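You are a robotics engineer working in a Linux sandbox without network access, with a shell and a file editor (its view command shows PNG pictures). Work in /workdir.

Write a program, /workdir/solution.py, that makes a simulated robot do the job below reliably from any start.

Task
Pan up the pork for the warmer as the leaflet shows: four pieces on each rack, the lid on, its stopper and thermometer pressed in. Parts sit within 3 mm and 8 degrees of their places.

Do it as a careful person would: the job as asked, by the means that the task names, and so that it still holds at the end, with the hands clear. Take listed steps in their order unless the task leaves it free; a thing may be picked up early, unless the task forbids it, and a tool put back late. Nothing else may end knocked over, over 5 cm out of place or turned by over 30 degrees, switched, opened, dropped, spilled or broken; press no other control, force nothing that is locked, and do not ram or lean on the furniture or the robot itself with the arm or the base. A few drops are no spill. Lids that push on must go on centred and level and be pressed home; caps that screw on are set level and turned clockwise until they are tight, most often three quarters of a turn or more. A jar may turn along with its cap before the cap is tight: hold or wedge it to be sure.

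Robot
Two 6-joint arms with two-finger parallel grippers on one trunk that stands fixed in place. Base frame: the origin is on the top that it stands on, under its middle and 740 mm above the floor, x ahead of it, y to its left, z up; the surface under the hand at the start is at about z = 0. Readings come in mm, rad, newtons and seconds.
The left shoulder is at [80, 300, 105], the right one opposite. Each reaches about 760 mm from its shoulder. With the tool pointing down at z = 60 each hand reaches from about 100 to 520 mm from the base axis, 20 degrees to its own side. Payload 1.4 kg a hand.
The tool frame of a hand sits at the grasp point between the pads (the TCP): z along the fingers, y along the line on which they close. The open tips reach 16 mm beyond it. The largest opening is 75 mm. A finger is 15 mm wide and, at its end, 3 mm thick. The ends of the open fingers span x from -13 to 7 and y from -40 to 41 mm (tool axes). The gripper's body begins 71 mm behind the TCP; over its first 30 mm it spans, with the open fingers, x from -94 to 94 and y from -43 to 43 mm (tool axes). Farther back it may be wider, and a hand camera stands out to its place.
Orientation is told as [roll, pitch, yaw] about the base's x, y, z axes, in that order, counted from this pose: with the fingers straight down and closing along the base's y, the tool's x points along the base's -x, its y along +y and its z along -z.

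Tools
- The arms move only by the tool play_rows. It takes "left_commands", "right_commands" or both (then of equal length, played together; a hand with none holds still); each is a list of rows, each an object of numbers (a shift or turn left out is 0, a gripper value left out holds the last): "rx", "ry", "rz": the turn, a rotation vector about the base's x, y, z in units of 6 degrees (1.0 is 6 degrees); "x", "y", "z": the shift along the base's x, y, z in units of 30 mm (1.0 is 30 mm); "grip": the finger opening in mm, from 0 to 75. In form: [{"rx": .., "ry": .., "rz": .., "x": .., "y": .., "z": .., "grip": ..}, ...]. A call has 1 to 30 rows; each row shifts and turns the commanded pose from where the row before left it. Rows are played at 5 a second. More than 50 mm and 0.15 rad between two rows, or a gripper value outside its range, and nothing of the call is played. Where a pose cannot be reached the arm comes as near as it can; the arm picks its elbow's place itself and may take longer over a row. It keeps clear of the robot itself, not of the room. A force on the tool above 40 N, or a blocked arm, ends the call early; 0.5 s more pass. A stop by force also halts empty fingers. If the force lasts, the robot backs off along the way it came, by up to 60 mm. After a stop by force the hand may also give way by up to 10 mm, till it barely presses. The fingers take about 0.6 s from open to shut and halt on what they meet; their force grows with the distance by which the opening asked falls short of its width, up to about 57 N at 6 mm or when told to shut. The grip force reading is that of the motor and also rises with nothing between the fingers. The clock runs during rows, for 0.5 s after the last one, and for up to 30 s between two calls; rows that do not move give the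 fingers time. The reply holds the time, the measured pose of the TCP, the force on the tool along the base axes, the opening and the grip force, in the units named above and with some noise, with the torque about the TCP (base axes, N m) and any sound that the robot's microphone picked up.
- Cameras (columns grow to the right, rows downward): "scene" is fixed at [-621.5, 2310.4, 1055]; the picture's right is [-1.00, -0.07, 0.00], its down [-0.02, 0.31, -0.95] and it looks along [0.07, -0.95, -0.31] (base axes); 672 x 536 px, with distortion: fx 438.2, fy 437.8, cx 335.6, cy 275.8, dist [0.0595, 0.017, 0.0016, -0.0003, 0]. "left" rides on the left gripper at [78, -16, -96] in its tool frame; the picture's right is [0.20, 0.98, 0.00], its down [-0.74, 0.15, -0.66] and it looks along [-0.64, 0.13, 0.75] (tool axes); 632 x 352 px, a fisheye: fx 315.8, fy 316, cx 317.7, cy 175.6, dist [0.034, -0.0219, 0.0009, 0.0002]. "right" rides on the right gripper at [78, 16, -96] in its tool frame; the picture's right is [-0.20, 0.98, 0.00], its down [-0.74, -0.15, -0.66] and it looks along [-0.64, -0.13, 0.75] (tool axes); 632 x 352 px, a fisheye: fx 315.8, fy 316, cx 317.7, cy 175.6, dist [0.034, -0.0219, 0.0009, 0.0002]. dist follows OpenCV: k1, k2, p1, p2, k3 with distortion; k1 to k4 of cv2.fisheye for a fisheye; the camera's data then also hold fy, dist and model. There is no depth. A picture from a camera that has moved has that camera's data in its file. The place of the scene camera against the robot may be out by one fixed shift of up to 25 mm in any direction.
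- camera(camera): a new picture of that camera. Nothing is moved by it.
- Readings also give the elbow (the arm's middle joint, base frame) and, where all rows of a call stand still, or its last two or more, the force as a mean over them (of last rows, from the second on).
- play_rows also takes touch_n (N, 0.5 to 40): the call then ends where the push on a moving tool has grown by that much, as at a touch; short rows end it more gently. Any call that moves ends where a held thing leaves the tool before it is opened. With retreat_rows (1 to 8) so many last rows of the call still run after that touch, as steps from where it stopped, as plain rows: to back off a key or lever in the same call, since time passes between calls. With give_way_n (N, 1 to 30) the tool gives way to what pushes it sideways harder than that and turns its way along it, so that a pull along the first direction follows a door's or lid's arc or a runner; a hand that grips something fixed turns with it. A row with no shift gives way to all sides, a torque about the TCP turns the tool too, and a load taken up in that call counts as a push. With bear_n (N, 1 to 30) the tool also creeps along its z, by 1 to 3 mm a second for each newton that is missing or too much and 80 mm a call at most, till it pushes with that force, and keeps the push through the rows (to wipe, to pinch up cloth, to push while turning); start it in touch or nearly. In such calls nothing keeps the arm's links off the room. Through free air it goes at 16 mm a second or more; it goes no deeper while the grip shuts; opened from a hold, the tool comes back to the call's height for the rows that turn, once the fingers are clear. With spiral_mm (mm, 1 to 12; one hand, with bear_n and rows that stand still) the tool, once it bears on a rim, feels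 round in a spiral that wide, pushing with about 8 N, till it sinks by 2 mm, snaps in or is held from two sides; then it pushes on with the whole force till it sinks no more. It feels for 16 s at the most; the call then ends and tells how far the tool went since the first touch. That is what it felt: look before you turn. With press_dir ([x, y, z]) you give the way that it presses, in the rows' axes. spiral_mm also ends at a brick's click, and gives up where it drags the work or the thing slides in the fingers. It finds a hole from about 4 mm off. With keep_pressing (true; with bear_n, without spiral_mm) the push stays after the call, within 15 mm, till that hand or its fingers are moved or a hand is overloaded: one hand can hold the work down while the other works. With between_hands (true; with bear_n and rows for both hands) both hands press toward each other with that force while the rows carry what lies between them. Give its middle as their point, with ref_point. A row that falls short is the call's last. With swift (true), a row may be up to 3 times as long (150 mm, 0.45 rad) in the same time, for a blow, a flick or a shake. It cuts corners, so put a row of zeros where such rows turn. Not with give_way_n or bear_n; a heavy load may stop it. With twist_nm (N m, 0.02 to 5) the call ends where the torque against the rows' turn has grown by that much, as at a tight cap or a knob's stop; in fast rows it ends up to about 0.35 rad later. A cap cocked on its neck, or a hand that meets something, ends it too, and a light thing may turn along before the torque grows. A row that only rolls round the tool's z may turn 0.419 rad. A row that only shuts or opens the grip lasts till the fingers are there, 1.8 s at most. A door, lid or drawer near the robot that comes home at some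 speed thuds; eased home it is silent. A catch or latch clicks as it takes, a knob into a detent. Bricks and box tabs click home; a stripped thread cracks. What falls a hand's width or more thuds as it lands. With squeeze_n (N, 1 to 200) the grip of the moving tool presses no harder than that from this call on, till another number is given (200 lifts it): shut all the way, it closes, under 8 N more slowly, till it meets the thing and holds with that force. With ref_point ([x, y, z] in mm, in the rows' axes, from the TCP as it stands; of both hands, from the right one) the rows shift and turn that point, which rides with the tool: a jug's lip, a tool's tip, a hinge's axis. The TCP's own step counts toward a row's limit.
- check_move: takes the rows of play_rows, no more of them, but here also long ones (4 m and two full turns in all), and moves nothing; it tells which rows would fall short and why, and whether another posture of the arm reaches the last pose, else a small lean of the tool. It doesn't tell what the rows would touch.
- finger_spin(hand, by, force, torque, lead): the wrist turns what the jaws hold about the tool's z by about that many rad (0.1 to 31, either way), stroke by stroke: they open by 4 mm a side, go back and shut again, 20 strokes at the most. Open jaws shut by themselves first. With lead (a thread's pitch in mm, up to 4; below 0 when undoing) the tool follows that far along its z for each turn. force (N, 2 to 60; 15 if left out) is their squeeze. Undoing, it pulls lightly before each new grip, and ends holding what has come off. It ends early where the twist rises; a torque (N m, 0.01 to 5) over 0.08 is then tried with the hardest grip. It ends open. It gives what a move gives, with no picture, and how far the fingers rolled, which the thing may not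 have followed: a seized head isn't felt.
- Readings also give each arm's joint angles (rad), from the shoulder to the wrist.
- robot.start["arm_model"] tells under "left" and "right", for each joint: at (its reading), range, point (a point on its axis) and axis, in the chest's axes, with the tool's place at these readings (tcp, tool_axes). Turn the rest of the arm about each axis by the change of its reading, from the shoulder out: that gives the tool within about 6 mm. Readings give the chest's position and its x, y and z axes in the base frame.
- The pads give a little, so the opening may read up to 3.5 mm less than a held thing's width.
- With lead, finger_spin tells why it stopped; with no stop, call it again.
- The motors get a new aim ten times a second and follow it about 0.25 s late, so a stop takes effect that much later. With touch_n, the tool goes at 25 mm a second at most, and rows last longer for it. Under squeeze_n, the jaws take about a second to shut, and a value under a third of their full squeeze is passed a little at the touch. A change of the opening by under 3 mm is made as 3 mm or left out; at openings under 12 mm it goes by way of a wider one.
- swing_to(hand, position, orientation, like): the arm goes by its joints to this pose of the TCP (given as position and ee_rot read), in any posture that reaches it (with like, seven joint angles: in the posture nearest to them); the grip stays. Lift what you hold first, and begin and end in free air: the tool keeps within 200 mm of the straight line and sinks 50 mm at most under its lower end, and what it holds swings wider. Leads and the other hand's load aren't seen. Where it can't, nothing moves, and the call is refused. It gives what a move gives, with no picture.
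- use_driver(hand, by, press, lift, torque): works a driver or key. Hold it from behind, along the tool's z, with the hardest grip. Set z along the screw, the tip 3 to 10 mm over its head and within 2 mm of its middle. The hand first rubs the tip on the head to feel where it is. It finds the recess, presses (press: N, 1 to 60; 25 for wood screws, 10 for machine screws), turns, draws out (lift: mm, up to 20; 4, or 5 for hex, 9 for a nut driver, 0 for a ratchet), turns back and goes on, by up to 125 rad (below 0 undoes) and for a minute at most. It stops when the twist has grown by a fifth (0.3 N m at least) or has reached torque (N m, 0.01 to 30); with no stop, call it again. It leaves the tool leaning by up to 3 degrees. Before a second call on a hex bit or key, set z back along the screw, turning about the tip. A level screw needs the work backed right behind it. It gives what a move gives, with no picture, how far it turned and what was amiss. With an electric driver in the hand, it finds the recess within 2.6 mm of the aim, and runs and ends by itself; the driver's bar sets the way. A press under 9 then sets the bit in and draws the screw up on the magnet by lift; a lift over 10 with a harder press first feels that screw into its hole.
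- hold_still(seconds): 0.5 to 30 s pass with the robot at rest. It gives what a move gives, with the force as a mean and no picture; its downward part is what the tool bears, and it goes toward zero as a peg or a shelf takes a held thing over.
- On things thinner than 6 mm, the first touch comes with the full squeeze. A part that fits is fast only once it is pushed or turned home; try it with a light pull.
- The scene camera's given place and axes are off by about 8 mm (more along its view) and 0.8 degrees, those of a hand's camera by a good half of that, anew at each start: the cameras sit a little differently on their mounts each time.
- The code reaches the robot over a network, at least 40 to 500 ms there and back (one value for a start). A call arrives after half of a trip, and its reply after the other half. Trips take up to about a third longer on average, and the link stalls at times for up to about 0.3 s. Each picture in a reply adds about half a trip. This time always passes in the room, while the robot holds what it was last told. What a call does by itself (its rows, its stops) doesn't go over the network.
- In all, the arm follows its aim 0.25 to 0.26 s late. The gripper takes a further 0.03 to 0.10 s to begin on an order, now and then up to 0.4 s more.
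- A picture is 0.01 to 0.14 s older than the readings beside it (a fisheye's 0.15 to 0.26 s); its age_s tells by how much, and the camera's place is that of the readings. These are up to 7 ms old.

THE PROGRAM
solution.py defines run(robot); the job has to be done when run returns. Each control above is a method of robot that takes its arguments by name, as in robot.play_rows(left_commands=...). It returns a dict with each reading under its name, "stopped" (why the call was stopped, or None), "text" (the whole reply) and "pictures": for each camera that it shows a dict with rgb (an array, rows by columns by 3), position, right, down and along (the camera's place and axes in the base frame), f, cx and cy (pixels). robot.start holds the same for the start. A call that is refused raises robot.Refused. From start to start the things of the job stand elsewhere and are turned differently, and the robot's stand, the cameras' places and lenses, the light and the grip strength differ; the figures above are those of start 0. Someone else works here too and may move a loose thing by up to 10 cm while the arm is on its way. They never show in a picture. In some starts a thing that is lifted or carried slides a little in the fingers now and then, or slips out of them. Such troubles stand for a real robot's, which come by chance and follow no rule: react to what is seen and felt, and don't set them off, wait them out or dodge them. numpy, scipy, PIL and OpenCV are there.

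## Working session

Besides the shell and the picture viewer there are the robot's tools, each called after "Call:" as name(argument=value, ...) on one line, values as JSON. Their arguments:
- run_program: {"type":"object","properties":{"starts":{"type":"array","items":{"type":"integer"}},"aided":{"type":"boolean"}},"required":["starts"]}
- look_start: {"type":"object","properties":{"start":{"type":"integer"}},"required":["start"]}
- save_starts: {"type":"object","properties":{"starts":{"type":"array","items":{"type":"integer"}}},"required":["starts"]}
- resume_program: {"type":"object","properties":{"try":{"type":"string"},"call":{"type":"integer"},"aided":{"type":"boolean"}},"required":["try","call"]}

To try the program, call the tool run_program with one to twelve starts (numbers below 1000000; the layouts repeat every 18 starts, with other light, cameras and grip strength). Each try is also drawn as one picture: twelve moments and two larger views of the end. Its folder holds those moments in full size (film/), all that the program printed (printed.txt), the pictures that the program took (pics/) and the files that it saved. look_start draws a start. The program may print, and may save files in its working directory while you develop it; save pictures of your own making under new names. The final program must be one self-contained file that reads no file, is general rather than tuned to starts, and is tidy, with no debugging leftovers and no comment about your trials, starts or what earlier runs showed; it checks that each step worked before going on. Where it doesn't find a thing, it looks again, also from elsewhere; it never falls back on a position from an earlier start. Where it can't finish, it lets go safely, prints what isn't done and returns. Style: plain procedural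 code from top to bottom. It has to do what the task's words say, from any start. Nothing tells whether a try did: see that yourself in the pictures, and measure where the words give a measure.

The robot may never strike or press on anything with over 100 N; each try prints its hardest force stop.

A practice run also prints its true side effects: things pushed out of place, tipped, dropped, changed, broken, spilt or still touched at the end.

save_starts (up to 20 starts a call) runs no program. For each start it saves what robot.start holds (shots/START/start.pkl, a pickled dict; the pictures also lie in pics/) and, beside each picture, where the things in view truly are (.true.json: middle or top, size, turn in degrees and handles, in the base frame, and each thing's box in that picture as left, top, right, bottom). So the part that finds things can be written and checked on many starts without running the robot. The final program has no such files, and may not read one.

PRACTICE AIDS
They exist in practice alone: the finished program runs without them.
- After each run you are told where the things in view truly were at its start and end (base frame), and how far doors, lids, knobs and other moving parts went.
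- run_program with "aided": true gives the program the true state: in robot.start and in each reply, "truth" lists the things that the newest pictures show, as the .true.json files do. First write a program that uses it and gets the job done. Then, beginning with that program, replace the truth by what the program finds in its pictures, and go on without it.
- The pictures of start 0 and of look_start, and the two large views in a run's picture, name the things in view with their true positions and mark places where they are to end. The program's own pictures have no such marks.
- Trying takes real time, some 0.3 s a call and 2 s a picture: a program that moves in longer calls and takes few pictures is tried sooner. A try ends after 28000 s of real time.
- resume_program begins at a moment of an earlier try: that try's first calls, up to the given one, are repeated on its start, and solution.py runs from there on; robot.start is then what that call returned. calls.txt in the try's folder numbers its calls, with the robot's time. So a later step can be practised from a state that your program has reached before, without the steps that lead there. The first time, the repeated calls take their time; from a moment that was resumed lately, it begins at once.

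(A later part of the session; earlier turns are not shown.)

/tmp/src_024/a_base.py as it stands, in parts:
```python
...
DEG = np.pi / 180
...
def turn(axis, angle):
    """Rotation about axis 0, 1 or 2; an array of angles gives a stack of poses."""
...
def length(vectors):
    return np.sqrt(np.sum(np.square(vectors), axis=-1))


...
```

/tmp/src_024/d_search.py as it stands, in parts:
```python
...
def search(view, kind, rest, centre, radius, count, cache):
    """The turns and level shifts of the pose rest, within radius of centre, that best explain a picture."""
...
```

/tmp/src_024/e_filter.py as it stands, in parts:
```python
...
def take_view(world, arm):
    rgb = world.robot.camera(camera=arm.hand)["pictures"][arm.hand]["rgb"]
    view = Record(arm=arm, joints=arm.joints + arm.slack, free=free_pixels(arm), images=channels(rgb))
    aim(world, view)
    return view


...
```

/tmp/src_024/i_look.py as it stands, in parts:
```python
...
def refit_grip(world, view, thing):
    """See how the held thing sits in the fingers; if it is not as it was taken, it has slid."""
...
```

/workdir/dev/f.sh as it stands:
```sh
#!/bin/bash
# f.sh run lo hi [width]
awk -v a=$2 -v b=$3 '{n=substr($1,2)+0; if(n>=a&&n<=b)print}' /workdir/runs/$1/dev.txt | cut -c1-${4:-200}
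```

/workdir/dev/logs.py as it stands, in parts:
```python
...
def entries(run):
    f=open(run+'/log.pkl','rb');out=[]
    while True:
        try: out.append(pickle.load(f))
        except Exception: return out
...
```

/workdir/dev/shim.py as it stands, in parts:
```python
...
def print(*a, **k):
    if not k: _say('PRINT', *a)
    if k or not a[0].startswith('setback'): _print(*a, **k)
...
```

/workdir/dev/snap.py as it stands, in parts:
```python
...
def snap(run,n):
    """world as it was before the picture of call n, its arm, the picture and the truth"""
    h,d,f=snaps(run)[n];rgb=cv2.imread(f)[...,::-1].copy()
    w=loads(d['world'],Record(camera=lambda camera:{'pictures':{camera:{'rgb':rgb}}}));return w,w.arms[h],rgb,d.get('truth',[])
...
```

```bash
cd /workdir; dev/f.sh 024_start71 655 700 230; echo; dev/f.sh 024_start72 636 670 200; echo;  dev/f.sh 024_start78 815 850 200
```

```text
[655 1070s]   grip (0, 200) 15.5 58.8
[660 1081s]   held True [-0.1 -0.3  0.4] [ 0.3  0.2 -0.3] err [-2.2  0.2  0.4] yaw 0.0 tilt 1/1
[660 1081s]   look lid:0.3/0.66/7 | lid True err [ 1.8  1.8 -1.2] yaw -0.2 tilt 1/0
[661 1083s]   settle 1  [6.  0.5 2.7] [-1.   0.6 -3.9] 0.8 deg [0.7, 0.3, 0.2]
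[663 1084s]   held True [0.9 0.1 5. ] [ 0.2 12.2  1.6] err [-0.4 -4.6 -4.8] yaw 0.0 tilt 12/1
[663 1084s]   look lid:0.3/0.45/12 | None
[666 1089s]   settle 3  [ 1.2 10.2 -2.6] [-0.4 -0.2 -0.4] 0.1 deg [0.6, 0.7, -0.2]
[675 1100s]   TEXT stopped in row 3 (right hand): the force on the tool passed its limit at 40 N (the readings are from after the stop); the commanded pose is now the measured one | ['stops so far: 1, the hardest at 40 N'] [[0.1, 
[675 1100s] PRESS False calls 8 from z 129.1 moved [ -4.9 -15.9 -16. ]
[676 1102s]   TEXT None | ["right hand out of reach, approached as far as the arm can: row 1 (row 1: the arm can't take that pose from this posture; short by 0.0 mm and 0.052 rad)", 'stops so far: 1, the hardest at 40 N'] [[1.6, 0
[676 1102s]   grip (31,) 31.3 0.2
[679 1106s]   FOLLOW stopper 15 False [0. 0. 0.] err [ 4.1  3.1 -3. ] yaw -0.0 tilt 0/90
[679 1106s]   look lid:0.3/0.54/5 sto!:0.2/0.37/2 | stopper False err [ 4.1  3.1 -3. ] yaw -0.0 tilt 0/90
[679 1106s] PLACED stopper [16.8  0.   0.1] TRUE off [16.4  5. ] z [125.0, 161.0] yaw 88 tilt 90
[681 1110s]   FOLLOW stopper 15 True [ 7.5 13.6 20.2] err [ 0.6 -2.1  1.8] yaw -0.0 tilt 95/90
[681 1110s]   look lid:0.4/0.69/12 sto!:1.0/0.11/10 sto:1.0/0.81/10 | stopper True err [ 0.6 -2.1  1.8] yaw -0.0 tilt 95/90
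[683 1112s]   look lid:0.5/0.57/10 sto:1.0/0.79/4 | stopper True err [ 0.5 -2.1 -1.3] yaw -0.0 tilt 94/90
[683 1112s]   REST stopper err [ 0.3 -2.  -0.7] yaw -0.0 tilt 92/90
[683 1112s] INSPECT stopper 15 err [ 4.1  3.1 -3. ] yaw -0.0 tilt 0/90 => err [ 0.3 -2.  -0.7] yaw -0.0 tilt 92/90 [ 5.9 17.1 92.4] TRUE off [16.5  5.1] z [125.0, 161.0] yaw 88 tilt 90
[685 1117s]   look lid:0.7/0.74/3 sto:0.9/0.78/0 | lid True err [ 1.9 -0.1 -0.8] yaw -0.0 tilt 0/0
[687 1121s]   look lid:0.6/0.60/2 sto:0.5/0.91/0 | lid True err [ 1.9 -0.  -0.8] yaw -0.1 tilt 0/0
[687 1121s] INSPECT lid 4 err [ 2.1 -0.  -0.8] yaw -0.0 tilt 0/0 => err [ 1.9 -0.  -0.8] yaw -0.1 tilt 0/0 [1.8 0.2 0.6] TRUE off [2.  0.2] z [55.0, 168.0] yaw -0 tilt 0
[687 1121s] PLAN right stopper 15 [229. 151. 143.] -> [379. -43.   8.] RELAY cost 8.0 lean 42 tilt -10 true 90 cpu 137
[689 1132s]   look lid:0.3/0.47/3 sto:0.3/0.88/0 | stopper True err [ 0.7 -1.8 -1. ] yaw -0.0 tilt 93/90
[692 1136s]   look sto!:0.4/0.21/3 | None
[692 1136s]   settle 0  [ 0.3  0.8 -0.2] [ 0.3  0.8 -0.2] 0.3 deg None
[693 1137s]   grip (0, 200) 15.8 59.0
[697 1144s]   held True [-1.   0.  -0.7] [-0.   0.1 -0. ] err [ 1.1 -3.5 -1.1] yaw 0.0 tilt 61/58
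[697 1144s]   look pan:0.2/0.50/1 | None
[698 1146s]   settle 1  [-0.   3.7  3.5] [-0.7 -1.2 -1.5] 0.3 deg [0.2, -0.3, 0.3]
[700 1147s]   held True [-0.  0.  0.] [-0.   0.1 -0.1] err [ 1.4 -3.  -0.4] yaw 0.0 tilt 62/59
[700 1147s]   look pan:0.2/0.61/3 | None

[637 1062s]   look lid:0.9/0.67/2 | lid True err [-1.7 -1.4 -0.9] yaw -0.9 tilt 0/0
[639 1068s]   look lid:0.8/0.60/3 pan:0.2/0.86/1 | lid True err [-1.7 -1.1 -0.7] yaw -0.8 tilt 0/0
[639 1068s] INSPECT lid 4 err [-1.8 -1.2 -1.3] yaw -1.0 tilt 0/0 => err [-1.7 -1.1 -0.7] yaw -0.8 tilt 0/0 [1.3 0.4 0.2] TRUE off [-1.1  2. ] z [55.0, 168.0] yaw 1 tilt 0
[641 1072s]   look gra:0.4/0.81/4 sto:1.0/0.96/0 | stopper True err [ 0.1 -0.2  0.7] yaw -0.0 tilt 1/0
[643 1074s]   look gra:0.2/0.69/9 sto:1.0/0.86/1 the:0.6/0.57/5 | stopper True err [ 0.1 -0.3  0.7] yaw -0.0 tilt 1/0
[643 1074s]   REST stopper err [ 0.1 -0.2  0.7] yaw -0.0 tilt 1/0
[643 1074s] INSPECT stopper 15 err [ 0.  -0.4  0.7] yaw -0.0 tilt 1/0 => err [ 0.1 -0.2  0.7] yaw -0.0 tilt 1/0
[643 1074s] PLAN left stopper 15 [ 376. -198.   19.] -> [378. 313. 126.]  cost 2.2 lean 37 tilt 1 true 0 cpu 124
[645 1083s]   look gra:0.4/0.63/10 sto:1.0/0.85/3 the:0.7/0.87/9 hol:0.4/0.49/2 | stopper True err [ 0.3 -0.   0.6] yaw -0.0 tilt 1/0
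[648 1087s]   look gra:0.3/0.54/11 sto:1.0/0.86/0 hol:0.2/0.41/1 | None
[651 1091s]   settle 3  [-0.6  2.8 -1.6] [-0.1 -0.3 -1.8] 0.3 deg [-0.1, 0.0, -0.9]
[652 1092s]   grip (0, 200) 22.9 57.4
[652 1092s] PRINT setback: the fingers closed to 23 mm on the stopper
[652 1092s] RECOVER <run_path>.Setback: the fingers closed to 23 mm on the stopper
[653 1093s]   grip (31,) 30.8 0.2
[657 1101s]   look gra:0.3/0.54/7 sto:1.0/0.96/0 | stopper True err [ 1.1 -0.8  1. ] yaw -0.0 tilt 1/0
[659 1103s]   look gra:0.4/0.67/8 sto:1.0/0.89/0 | stopper True err [ 1.  -0.6  1.4] yaw -0.0 tilt 1/0
[659 1103s]   REST stopper err [ 1.2 -0.4  1.5] yaw -0.0 tilt 1/0
[659 1103s] INSPECT stopper 15 err [ 0.3 -0.1  0.6] yaw -0.0 tilt 1/0 => err [ 1.2 -0.4  1.5] yaw -0.0 tilt 1/0
[659 1103s] PLAN left stopper 15 [ 376. -198.   20.] -> [378. 313. 126.]  cost 2.7 lean 36 tilt -0 true 0 cpu 128
[661 1111s]   look gra:0.5/0.74/2 sto:1.0/0.87/1 the:0.8/0.60/6 hol:0.9/0.59/19 | stopper True err [0.9 0.  0.9] yaw -0.0 tilt 0/0
[664 1115s]   look gra:0.3/0.55/10 sto:1.0/0.84/1 the:0.7/0.72/5 hol:0.8/0.42/17 | None
[664 1115s]   settle 0  [-0.3  0.7  0.4] [-0.3  0.7  0.4] 0.2 deg None
[665 1116s]   grip (0, 200) 15.4 57.3
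[669 1124s]   held True [-0.  -0.1  0.2] [ 0.1  1.  -0.3] err [ 1.2  0.6 -1. ] yaw -0.0 tilt 1/0
[669 1124s]   look lid:0.4/0.49/3 | lid True err [-1.  -1.  -0.5] yaw -0.7 tilt 0/0
[670 1126s]   settle 1  [2.2 0.2 5. ] [-0.5  0.1 -1.3] 0.2 deg [0.0, 0.0, -0.6]

[815 1338s]   look lid:0.3/0.70/3 | lid True err [ 1.7  2.  -2.6] yaw -1.1 tilt 1/0
[815 1338s] PLACED lid [2.2 1.9 1.3] TRUE off [0. 0.] z [55.0, 168.0] yaw 1 tilt 0
[817 1344s]   look lid:0.8/0.77/6 | lid True err [ 0.5  1.1 -1.4] yaw -0.5 tilt 1/0
[819 1347s]   look gra:0.2/0.66/2 lid:0.8/0.70/3 | lid True err [ 0.4  0.6 -0.9] yaw -0.5 tilt 1/0
[819 1347s] INSPECT lid 4 err [ 1.7  2.  -2.6] yaw -1.1 tilt 1/0 => err [ 0.4  0.6 -0.9] yaw -0.5 tilt 1/0 [2.4 0.2 1.2] TRUE off [0. 0.] z [55.0, 168.0] yaw 1 tilt 0
[822 1359s]   look sto:1.0/0.98/0 hol:0.4/0.56/1 | stopper True err [ 1.3 -1.4  0.3] yaw -0.0 tilt 1/0
[824 1361s]   look gra:0.2/0.94/4 sto:1.0/0.92/2 the:0.5/0.72/4 hol:0.8/0.63/1 | stopper True err [ 1.6 -1.4  0.2] yaw -0.0 tilt 1/0
[824 1361s]   REST stopper err [ 1.8 -1.5  0.2] yaw -0.0 tilt 1/0
[824 1361s] INSPECT stopper 15 err [ 1.  -1.3  0.4] yaw -0.0 tilt 1/0 => err [ 1.8 -1.5  0.2] yaw -0.0 tilt 1/0
[824 1361s] PLAN right stopper 15 [608. -57.   1.] -> [ 125. -126.    0.] RELAY cost 6.7 lean 36 tilt -1 true 0 cpu 142
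[826 1371s]   look sto:1.0/0.78/2 the:1.0/0.67/5 hol:0.6/0.72/6 | stopper True err [ 1.6 -1.4  0.2] yaw -0.0 tilt 1/0
[829 1376s]   look sto:0.7/0.90/5 the:0.9/0.57/5 hol:0.6/0.75/11 | None
[830 1377s]   settle 1  [1.4 0.8 2.3] [-0.2  0.1 -2.6] 0.4 deg [1.0, 0.0, -0.2]
[831 1378s]   grip (0, 200) 23.0 59.4
[831 1378s] PRINT setback: the fingers closed to 23 mm on the stopper
[831 1378s] RECOVER <run_path>.Setback: the fingers closed to 23 mm on the stopper
[832 1380s]   grip (31,) 30.9 0.1
[836 1387s]   look sto:1.0/0.97/2 hol:0.6/0.49/3 | stopper True err [ 1.5 -0.1  0.7] yaw -0.0 tilt 1/0
[838 1390s]   look sto:1.0/0.92/1 the:0.5/0.77/2 hol:0.7/0.91/5 | stopper True err [ 1.3 -0.7  1.2] yaw -0.0 tilt 1/0
[838 1390s]   REST stopper err [ 1.  -0.4  1.6] yaw -0.0 tilt 2/0
[838 1390s] INSPECT stopper 15 err [ 1.5 -1.6  0.1] yaw -0.0 tilt 1/0 => err [ 1.  -0.4  1.6] yaw -0.0 tilt 2/0
[838 1390s] PLAN right stopper 15 [606. -55.   2.] -> [144.  32.   0.] RELAY cost 6.8 lean 37 tilt -1 true 0 cpu 148
[840 1399s]   look sto:0.7/0.91/1 the:1.0/0.68/5 hol:0.6/0.80/5 | stopper True err [ 1.1 -1.1  0.9] yaw -0.0 tilt 2/0
[843 1403s]   look sto:0.4/0.92/4 the:0.9/0.66/4 hol:0.5/0.81/10 | None
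[843 1403s]   settle 0  [0.1 0.4 0.4] [0.1 0.4 0.4] 0.5 deg None
[844 1405s]   grip (0, 200) 15.3 60.2
[848 1415s]   held True [ 0.2 -0.3 -0.2] [ 0.2  1.4 -0.4] err [-1.1  0.2  0.5] yaw -0.0 tilt 2/2
[848 1415s]   look lid!:0.3/0.12/2 pan:0.2/0.82/4 | None
[850 1418s]   settle 2  [ 2.1  0.  -6.9] [-1.2  1.6  3. ] 1.1 deg [0.1, 0.3, 0.2]
```

```bash
cd /workdir; dev/f.sh 024_start71 44 75 200; echo; dev/f.sh 024_start79 42 60 200; for s in 66 67 68 69 82; do grep -l "meet the other arm" runs/024_start$s/dev.txt; done
```

```text
[44 109s]   look low:1.0/0.84/5 | low rack True err [-0.4  0.5 -0.6] yaw 0.2 tilt 0/0
[44 109s] INSPECT low rack 2 err [-0.2  0.6 -0.5] yaw 0.0 tilt 0/0 => err [-0.4  0.5 -0.6] yaw 0.2 tilt 0/0
[44 109s] PLAN left low rack 2 [162. 491.  -0.] -> [216.  82.   4.]  cost 0.1 lean 0 tilt 0 true 0 cpu 57
[46 113s]   look low:0.9/0.82/1 | low rack True err [-0.5  0.8 -0.6] yaw 0.2 tilt 0/0
[49 117s]   look low:0.8/0.72/1 | None
[50 118s]   settle 1  [ 1.1 -0.1  0.5] [-0.6 -0.7 -1.5] 0.6 deg [0.1, -0.2, -0.6]
[51 120s]   grip (0, 200) 3.4 59.6
[55 128s]   held True [ 0.7 -0.   0.4] [-0.3  0.1 -0.3] err [-1.1  0.8  0.1] yaw 0.1 tilt 1/1
[55 128s]   FOLLOW pan 0 False [0. 0. 0.] err [ 0.4  0.1 -0. ] yaw 0.3 tilt 0/0
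[55 128s]   look gra:0.2/0.55/3 tal:0.4/0.75/6 | pan False err [ 0.4  0.1 -0. ] yaw 0.3 tilt 0/0
[56 130s]   settle 1  [0.4 2.1 2.8] [-0.4 -0.2  0.1] 0.4 deg [0.0, 0.0, -1.1]
[57 132s]   TEXT stopped in row 7 (left hand): the held thing left the tool; the commanded pose is now the measured one | [] [[-0.1, 0.1, 1.2]]
[57 132s] PRINT setback: the left arm was stopped: stopped in row 7 (left hand): the held thing left the tool; the commanded pose is now the measured one
[58 133s] PRINT setback: the left arm was stopped: stopped in row 7 (left hand): the held thing left the tool; the commanded pose is now the measured one
[58 133s] RECOVER <run_path>.Setback: the left arm was stopped: stopped in row 7 (left hand): the held thing left the tool; the commanded pose is now the measured one
[60 135s]   grip (36,) 36.0 0.0
[64 141s]   look low:1.0/0.85/0 pan:0.6/0.72/3 | low rack True err [-0.3 -1.  -1. ] yaw 0.3 tilt 2/0
[64 141s] INSPECT low rack 2 err [ -5.7  -1.  -80.6] yaw -0.6 tilt 0/1 => err [-0.3 -1.  -1. ] yaw 0.3 tilt 2/0
[64 141s] PLAN right low rack 2 [216.  82.   4.] -> [216.  81.   4.]  cost 0.3 lean 14 tilt 0 true 0 cpu 59
[68 154s]   look low:0.9/0.82/4 pan:0.6/0.78/4 | low rack True err [ 0.2 -1.2 -0.8] yaw 0.3 tilt 1/0
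[71 158s]   look low:0.8/0.66/4 pan:0.3/0.79/3 | None
[72 159s]   settle 1  [-3.6  2.8  0.8] [-0.1  0.5 -1.8] 0.4 deg [-0.6, -2.3, 0.0]
[73 160s]   grip (0, 200) 3.4 58.7

[42 73s] SURVEY cpu 59 []
[42 73s]     pan [326. 252.   0.] 90 err [-0.4  0.1  0. ] yaw -0.2 tilt 0/0
[42 73s]     grate [342. -95.  -0.] 90 err [ 0.   0.2 -0.1] yaw -0.0 tilt 0/0
[42 73s]     low rack [148. 538.   0.] 157 err [-0.2 -0.3 -0.5] yaw 0.5 tilt 0/0
[42 73s]     tall rack [459. 585.  -0.] 86 err [ 0.1  0.3 -0.3] yaw 0.4 tilt 0/0
[42 73s]     lid [612. 180.  -0.] 1 err [ 0.3  0.  -1. ] yaw 0.2 tilt 0/0
[42 73s]     holder [537. -34.   0.] 90 no truth
[42 73s]     leaflet [655. 645.   0.] -90 err [ 1.5 -3.1  2.1] yaw -0.2 tilt 0/0
[42 73s]     pork [ 459. -180.   16.] 50 err [ 1.2  0.3 -1.8] yaw -0.8 tilt 2/0
[42 73s]     pork [ 238. -103.   18.] 43 err [ 2.4  0.1 -0.5] yaw 0.8 tilt 2/0
[42 73s]     pork [ 576. -152.   -0.] 3 err [ 2.  -0.7 -0.4] yaw -0.9 tilt 2/0
[42 73s]     pork [ 234. -288.    1.] 174 err [-0.4 -0.7  1. ] yaw -0.5 tilt 0/0
[42 73s]     pork [524.  66.   7.] 3 err [-0.  -1.5  4.7] yaw 1.7 tilt 6/88
[42 73s]     pork [173.  66.  -1.] 74 err [ 0.9  0.2 -1.2] yaw 0.1 tilt 2/0
[42 73s]     pork [409. -58.  18.] 5 err [-0.4 -0.4 -0.5] yaw 1.2 tilt 1/0
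[42 73s]     pork [ 274. -209.   17.] 179 err [ 1.  -0.7 -0.9] yaw 1.1 tilt 0/0
[42 73s]     stopper [588. -50.   1.] 0 err [ 0.3 -0.2  0.6] yaw -0.0 tilt 1/0
[42 73s]     thermometer [ 327. -287.   57.] 0 err [ 0.4  0.2 18.7] yaw -0.0 tilt 176/0
[44 109s]   look low:1.0/0.86/3 | low rack True err [-0.5 -0.2 -0.5] yaw 0.7 tilt 0/0
[44 109s] INSPECT low rack 2 err [-0.2 -0.3 -0.5] yaw 0.5 tilt 0/0 => err [-0.5 -0.2 -0.5] yaw 0.7 tilt 0/0
[44 109s] PLAN left low rack 2 [148. 538.   0.] -> [326. 252.   4.]  cost 0.1 lean 0 tilt 0 true 0 cpu 59
[46 113s]   look low:0.9/0.82/1 tal:0.2/0.94/1 | low rack True err [-0.6 -0.1 -0.5] yaw 0.7 tilt 0/0
[49 117s]   TWIN low rack [  0. -36.] 0.7
[49 117s]   FOLLOW low rack 2 True [82.1 26.2 -0.1] err [ 1.1  0.7 -0.7] yaw 0.1 tilt 0/0
[49 117s]   look low!:0.8/0.11/31 low:0.7/0.70/1 | None
[49 117s] PRINT setback: the fingers did not get round the low rack
[49 117s] RECOVER <run_path>.Setback: the fingers did not get round the low rack
[50 118s]   grip (36,) 36.0 0.0
[54 125s]   look low:1.0/0.87/1 tal:0.4/0.84/1 | low rack True err [-0.3  0.6 -0.6] yaw 0.0 tilt 1/0
[54 125s] INSPECT low rack 2 err [ 1.1  0.7 -0.7] yaw 0.1 tilt 0/0 => err [-0.3  0.6 -0.6] yaw 0.0 tilt 1/0
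[54 125s] PLAN left low rack 2 [231. 564.  -0.] -> [326. 252.   4.]  cost 0.5 lean 20 tilt 1 true 0 cpu 61
[56 129s]   look low:0.9/0.76/2 tal:0.2/0.86/1 | low rack True err [-0.2  0.2 -0.9] yaw 0.0 tilt 0/0
[59 133s]   look low:0.9/0.59/4 | None
[59 133s]   settle 0  [0.6 0.4 1. ] [0.6 0.4 1. ] 0.5 deg None
[60 134s]   grip (0, 200) 3.4 56.9
runs/024_start82/dev.txt
```

```bash
cd /workdir; OMP_NUM_THREADS=1 python3 dev/snap.py stopper,lid 024_start71 660 663 2>&1 | tail -5; grep -h " held " runs/02[14]_*/dev.txt | awk '{print}' | grep -c False;  grep -h " held False" runs/02[14]_*/dev.txt | head -30 | cut -c1-150
```

```text
12
[968 1627s]   held False [0. 0. 0.] [0. 0. 0.] err [-4.5  0.9  3.4] yaw 0.7 tilt 1/1
[971 1631s]   held False [0. 0. 0.] [0. 0. 0.] err [-4.5  1.4  3.8] yaw 0.8 tilt 0/1
[439 883s]   held False [0. 0. 0.] [0. 0. 0.] err [-0.7 -0.1 -0.9] yaw 0.2 tilt 1/1
[442 886s]   held False [0. 0. 0.] [0. 0. 0.] err [-1.1 -0.5 -0.6] yaw 0.4 tilt 0/0
[704 1133s]   held False [0. 0. 0.] [0. 0. 0.] err [-2.  -1.1  4.1] yaw 0.9 tilt 1/1
[707 1137s]   held False [0. 0. 0.] [0. 0. 0.] err [-2.3 -1.9  3.3] yaw 0.8 tilt 0/2
[336 638s]   held False [0. 0. 0.] [0. 0. 0.] err [-2.9  0.7  0. ] yaw -0.7 tilt 0/1
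[339 642s]   held False [0. 0. 0.] [0. 0. 0.] err [-2.2  0.1 -0.1] yaw -0.6 tilt 0/0
[823 1432s]   held False [0. 0. 0.] [0. 0. 0.] err [ 0.8 -0.8 -1.8] yaw -0.0 tilt 1/1
[919 1464s]   held False [0. 0. 0.] [0. 0. 0.] err [-4.1 -0.5 -0.3] yaw -0.3 tilt 1/0
[1058 1718s]   held False [0. 0. 0.] [0. 0. 0.] err [ 0.9 -0.9 -1. ] yaw 0.3 tilt 1/0
[1061 1722s]   held False [0. 0. 0.] [0. 0. 0.] err [-0.5  0.3 -0.2] yaw -0.5 tilt 0/1
```

View /workdir/v/a.jpg

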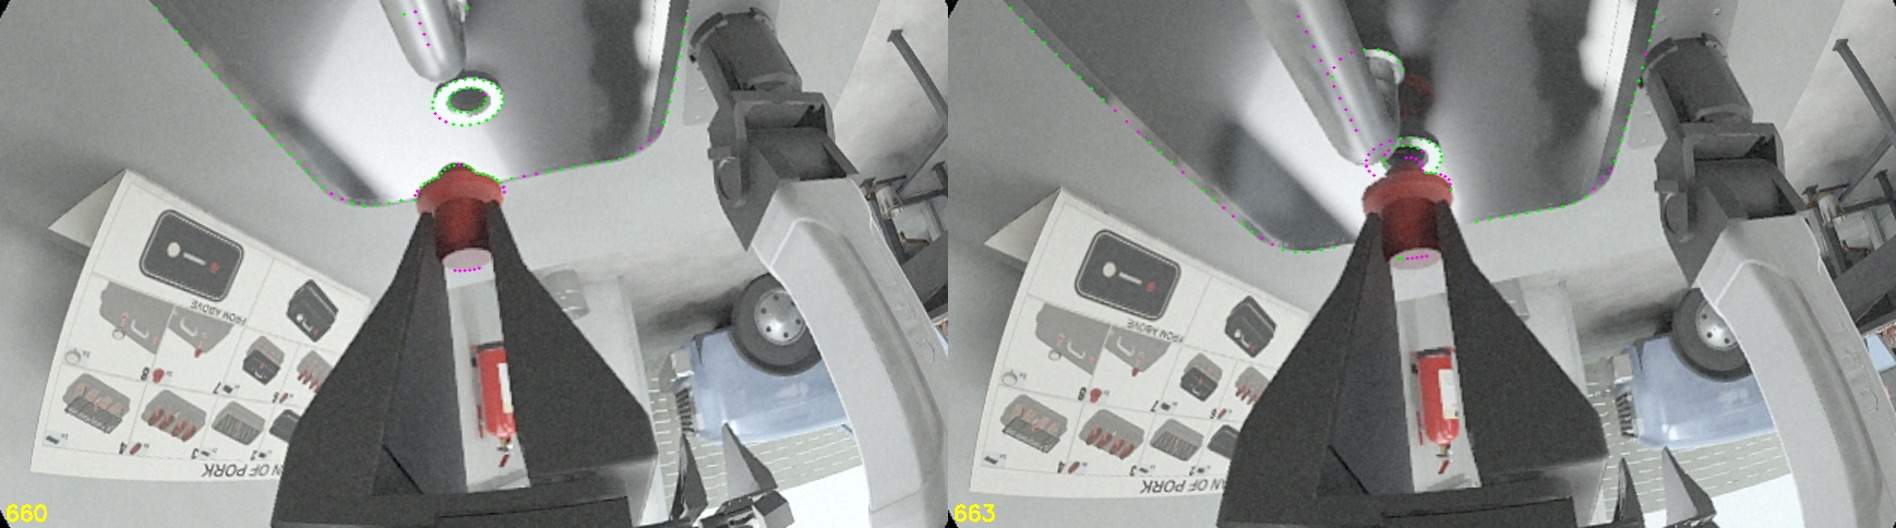

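```bash
cd /workdir; cat > dev/h9.py <<'EOF'
from snap import *
import re,glob,sys
np.set_printoptions(precision=1,suppress=True,linewidth=200)
log=[]
_fit=fit
import lib
def spy(*a,**k):
    f=_fit(*a,**k);log.append(f);return f
lib.fit=spy
for p in sorted(sum([glob.glob(f'/workdir/runs/{a}_*') for a in sys.argv[1:]],[])):
    run=p.split('/')[-1]
    for l in open(p+'/dev.txt'):
        m=re.search(r'^\[(\d+) .* held (True|False) \[(.*?)\] \[(.*?)\] (.*)',l)
        if not m: continue
        d=np.array(m[3].split(),float);r=np.array(m[4].split(),float)
        if m[2]=='True' and length(d)<3 and length(r)<4: continue
        try: w,arm,rgb,T=snap(run,int(m[1]))
        except Exception as e: print(run,m[1],e);continue
        for t in w.things: vars(t).setdefault('shape_odds',1.)
        log.clear();v=take_view(w,arm);t=arm.held;refit_grip(w,v,t)
        print(run[-7:],m[1],t.kind.name,m[2],d,r,m[5],'|',' '.join('%.2f/%.0f/%.1f'%(f.score,f.surprise,f.share) for f in log))
    _R=__import__('snap')._R;_R.clear()
EOF
OMP_NUM_THREADS=1 python3 dev/h9.py 020 021 024 2>&1 | cut -c1-200
```

```text
start37 60 lid True [ 1.4 -1.6  6.3] [ 1.  -0.8 -0.2] err [-2.  -2.4 -1.2] yaw -0.7 tilt 1/2 | 0.45/19/0.3 0.46/3/0.3
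start37 115 stopper False [0. 0. 0.] [0. 0. 0.] err [-320.4  218.   155.7] yaw -0.0 tilt 1/0 | 0.02/2/0.7 0.03/2/0.7
start37 117 stopper False [0. 0. 0.] [0. 0. 0.] err [-323.7  215.1  132.7] yaw -0.0 tilt 1/0 | 0.00/0/0.7 0.00/0/0.7
start37 247 thermometer False [0. 0. 0.] [0. 0. 0.] err [-82.  302.3 154.9] yaw -0.0 tilt 0/0 | 0.05/7/0.8 0.05/4/0.8
start37 250 thermometer False [0. 0. 0.] [0. 0. 0.] err [-82.9 305.9 136.6] yaw -0.0 tilt 1/0 | 0.03/1/0.7 0.03/2/0.8
start40 161 thermometer False [0. 0. 0.] [0. 0. 0.] no truth | 0.05/4/0.8 0.09/14/0.5
start40 166 thermometer False [0. 0. 0.] [0. 0. 0.] no truth | 0.15/12/0.8 0.15/3/0.8
start40 262 thermometer True [ 3.6 -0.2 -0.3] [ 0.1  3.2 -0. ] err [-2.5 -3.4 -1.5] yaw -0.0 tilt 3/0 | 0.44/7/0.7
start44 92 stopper False [0. 0. 0.] [0. 0. 0.] err [404.5 259.1  50.4] yaw 0.0 tilt 0/105 | 0.00/0/0.7 0.00/0/0.7
start44 95 stopper False [0. 0. 0.] [0. 0. 0.] err [410.8 259.   16. ] yaw 0.0 tilt 0/105 | 0.00/0/0.7 0.00/0/0.7
start48 55 lid True [-2.4  3.3  7.2] [-2.5 -1.5 -0.7] err [-0.2  2.3 -2. ] yaw 0.5 tilt 2/2 | 0.34/17/0.3 0.60/4/0.4
start48 97 stopper False [0. 0. 0.] [0. 0. 0.] err [-96.3 396.  156.8] yaw 0.0 tilt 0/0 | 0.00/0/0.8 0.00/0/0.8
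start48 100 stopper False [0. 0. 0.] [0. 0. 0.] err [-96.8 397.9 139.3] yaw 0.0 tilt 0/0 | 0.00/0/0.8 0.00/0/0.8
start48 355 thermometer True [2.7 0.8 0.6] [-0.9  4.3 -0.8] err [-3.8  1.5 -2.9] yaw 0.0 tilt 53/54 | 0.62/2/0.7
start54 435 tall rack True [-1.3  0.4  8.2] [-0.2 -2.1  0.1] err [-3.1 -1.1 -0.4] yaw -0.1 tilt 2/1 | 0.59/33/0.8 0.59/1/0.8
start54 968 lid False [0. 0. 0.] [0. 0. 0.] err [-4.5  0.9  3.4] yaw 0.7 tilt 1/1 | 0.55/18/0.3 0.22/1/0.3
start54 971 lid False [0. 0. 0.] [0. 0. 0.] err [-4.5  1.4  3.8] yaw 0.8 tilt 0/1 | 0.51/19/0.3 0.23/2/0.3
start56 644 stopper True [-3.5 -0.4 -1.1] [ 0.4 -1.5 -0.5] err [ 3.6 -1.6  0.5] yaw 0.0 tilt 1/1 | 0.68/9/0.5
start57 439 tall rack False [0. 0. 0.] [0. 0. 0.] err [-0.7 -0.1 -0.9] yaw 0.2 tilt 1/1 | 0.42/1/1.0 0.40/0/1.0
start57 442 tall rack False [0. 0. 0.] [0. 0. 0.] err [-1.1 -0.5 -0.6] yaw 0.4 tilt 0/0 | 0.43/4/1.0 0.41/0/1.0
start57 880 thermometer True [-0.8 -2.9 -3.2] [ 6.5 -5.  -0.1] err [ 1.1 -0.5 -1.2] yaw -0.0 tilt 61/64 | 0.33/37/0.6 0.39/14/0.6
start57 884 thermometer True [ 0.3 -0.7 -0.5] [3.1 2.3 2. ] err [ 2.1  0.  -1.6] yaw -0.0 tilt 56/59 | 0.66/17/0.5 0.68/12/0.5
start57 939 thermometer True [ 1.3 -0.1  8.7] [-0.1  7.5  0.7] err [-0.   2.6  0.2] yaw -0.0 tilt 7/6 | 0.49/17/0.7 0.55/2/0.7
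start65 57 low rack True [-0.9 -0.4  5.5] [-0.1 -0.5 -0.2] err [ 1.1  2.5 -0. ] yaw 0.3 tilt 1/1 | 0.73/21/0.8 0.73/3/0.8
start65 704 lid False [0. 0. 0.] [0. 0. 0.] err [-2.  -1.1  4.1] yaw 0.9 tilt 1/1 | 0.43/20/0.3 0.24/2/0.2
start65 707 lid False [0. 0. 0.] [0. 0. 0.] err [-2.3 -1.9  3.3] yaw 0.8 tilt 0/2 | 0.45/21/0.3 0.35/4/0.3
start66 336 tall rack False [0. 0. 0.] [0. 0. 0.] err [-2.9  0.7  0. ] yaw -0.7 tilt 0/1 | 0.45/0/0.9 0.45/0/0.9
start66 339 tall rack False [0. 0. 0.] [0. 0. 0.] err [-2.2  0.1 -0.1] yaw -0.6 tilt 0/0 | 0.42/0/0.9 0.42/0/0.9
start69 610 lid True [-1.9 -2.5 -2.9] [ 1.7 -1.3 -0.5] err [-1.   3.2 -1.1] yaw 0.1 tilt 3/3 | 0.71/5/0.3
start70 820 thermometer True [ 1.1 -1.5 -0. ] [ 1.2  4.6 -1.8] err [ 1.   0.4 -2.1] yaw -0.0 tilt 6/4 | 0.25/16/0.8
start70 823 thermometer False [0. 0. 0.] [0. 0. 0.] err [ 0.8 -0.8 -1.8] yaw -0.0 tilt 1/1 | 0.28/17/0.8 0.17/5/0.8
start71 663 stopper True [0.9 0.1 5. ] [ 0.2 12.2  1.6] err [-0.4 -4.6 -4.8] yaw 0.0 tilt 12/1 | 0.45/1/0.3
start79 919 lid False [0. 0. 0.] [0. 0. 0.] err [-4.1 -0.5 -0.3] yaw -0.3 tilt 1/0 | 0.37/5/0.3 0.33/1/0.3
start81 56 low rack True [-2.4 -0.   3.6] [-0.  -1.3 -0.1] err [0.6 1.2 0.6] yaw 0.1 tilt 2/1 | 0.73/14/0.9
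start81 1058 lid False [0. 0. 0.] [0. 0. 0.] err [ 0.9 -0.9 -1. ] yaw 0.3 tilt 1/0 | 0.34/0/0.3 0.34/0/0.3
start81 1061 lid False [0. 0. 0.] [0. 0. 0.] err [-0.5  0.3 -0.2] yaw -0.5 tilt 0/1 | 0.39/0/0.3 0.39/0/0.3
```

```bash
cd /workdir; dev/f.sh 024_start82 395 402 200; cat > dev/lid3.py <<'EOF'
from lib import *
import sys,glob
np.set_printoptions(precision=1,suppress=True,linewidth=220)
for p in sorted(sum([glob.glob(f'/workdir/runs/{a}_*') for a in sys.argv[1:]],[])):
    pan=None;out=[]
    for n,name,a,d in entries(p):
        T={u['name']:u for u in d.get('truth',[])} if name=='camera' else {}
        if 'small roaster pan' in T and 'domed pan lid' in T and T['domed pan lid']['foot_top_z'][0] in (54,55,56,57,58,59,60):
            u,v=T['domed pan lid'],T['small roaster pan'];r=(turn(2,-v['yaw']*DEG)[:3,:3]@(np.array(u['centre'])-v['centre']))[:2]
            s='%d:(%.1f,%.1f,z%d,y%d)'%(n,*r,u['foot_top_z'][0],(u['yaw']-v['yaw']+90)%180-90)
            if not out or out[-1].split(':')[1]!=s.split(':')[1]: out.append(s)
    print(p[-11:],' '.join(out))
EOF
OMP_NUM_THREADS=1 python3 dev/lid3.py 020 021 024
```

```text
[396 649s]   settle 6  [1.1 0.4 5.3] [-0.3  0.1 -0.9] 0.2 deg [-0.7, 1.1, -1.3]
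[397 650s]   grip (56,) 55.9 0.1
[399 652s]   TEXT None | ['right hand out of reach, approached as far as the arm can: row 2 (row 2: the arm would meet the other arm; short by 7.0 mm and 0.0 rad)'] [[-0.2, -0.1, -1.2]]
[400 652s]   look gra:0.2/0.89/2 tal:0.7/0.90/5 pan:0.7/0.72/2 | pork True err [ 1.2 -0.   0.4] yaw -0.4 tilt 0/0
[400 652s] PLACED pork [0.6 0.1 0. ] TRUE off [-0.   0.8] z [65.0, 105.0] yaw 0 tilt 0
[402 658s]   look gra:0.5/0.85/4 hol:1.0/0.67/20 | pork True err [-0.4 -2.4 -0.8] yaw -0.6 tilt 0/23
[402 658s]   MEASURE [ 49.   9. 238.] [100   0   0   0   0   0   0   0]
020_start37 70:(-1.0,0.0,z55,y1) 97:(1.0,-0.0,z55,y0) 358:(1.0,-1.0,z55,y0)
020_start40 72:(0.9,2.0,z55,y0) 130:(1.0,1.0,z55,y1) 286:(1.9,2.1,z55,y1)
020_start44 67:(-2.0,1.0,z55,y1)
020_start48 65:(-0.3,2.0,z55,y0) 75:(0.8,1.2,z55,y0) 207:(0.6,2.1,z55,y1)
021_start54 983:(-0.9,-2.0,z55,y0) 1021:(-1.0,-1.0,z55,y0) 1057:(0.0,-1.0,z55,y0)
021_start55 784:(-2.0,0.0,z55,y0) 822:(-2.0,-1.0,z55,y0) 1074:(1.0,-0.0,z55,y0)
021_start56 622:(1.0,1.0,z55,y0) 683:(1.0,-0.0,z55,y0)
021_start57 827:(-0.0,1.0,z55,y0) 858:(0.0,0.0,z55,y0) 903:(-1.0,2.0,z55,y1) 969:(-1.0,2.0,z55,y0)
021_start58 549:(2.0,1.1,z55,y0) 582:(2.0,0.1,z55,y0)
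021_start59 708:(2.0,-0.0,z55,y0) 745:(2.0,-1.0,z55,y0) 783:(3.0,1.0,z55,y0)
021_start60 828:(0.2,1.0,z55,y1) 935:(1.4,1.7,z55,y1)
021_start61 907:(-0.0,-2.0,z55,y0)
021_start62 761:(-1.0,0.0,z55,y1) 826:(-1.0,-1.0,z55,y1)
021_start63 884:(-1.0,1.0,z55,y0) 983:(7.1,-3.8,z59,y0) 1011:(0.1,-2.0,z55,y1)
021_start64 955:(-2.0,0.1,z55,y0) 997:(-1.9,1.1,z55,y0)
021_start65 717:(2.9,-1.4,z55,y0) 725:(3.0,-0.4,z55,y-1) 754:(2.0,-0.2,z55,y-1) 797:(3.0,-0.4,z55,y-1)
024_start66 807:(0.2,-1.0,z55,y1) 842:(-0.2,1.0,z55,y1)
024_start67 466:(1.0,-1.0,z55,y0) 547:(2.0,-0.0,z55,y0)
024_start68 538:(2.0,2.0,z55,y0)
024_start69 624:(1.0,-1.0,z55,y0) 704:(1.0,-0.0,z55,y0)
024_start70 756:(1.0,-0.0,z55,y0) 794:(2.0,1.0,z55,y0)
024_start71 638:(-0.9,-1.1,z55,y0) 679:(-2.0,-0.2,z55,y0)
024_start72 635:(-1.1,2.0,z55,y1) 731:(-0.1,3.0,z55,y0)
024_start73 
024_start78 815:(0.0,0.0,z55,y1) 931:(2.4,1.5,z55,y0)
024_start79 959:(-3.0,1.0,z55,y0) 995:(-2.0,1.0,z55,y0) 1042:(-1.0,2.0,z55,y0) 1059:(-1.0,1.0,z55,y0)
024_start81 1070:(-1.0,-0.0,z55,y1) 1107:(0.0,0.0,z55,y1)
024_start82 733:(-0.9,1.1,z55,y0) 767:(-0.9,2.0,z55,y0)
```

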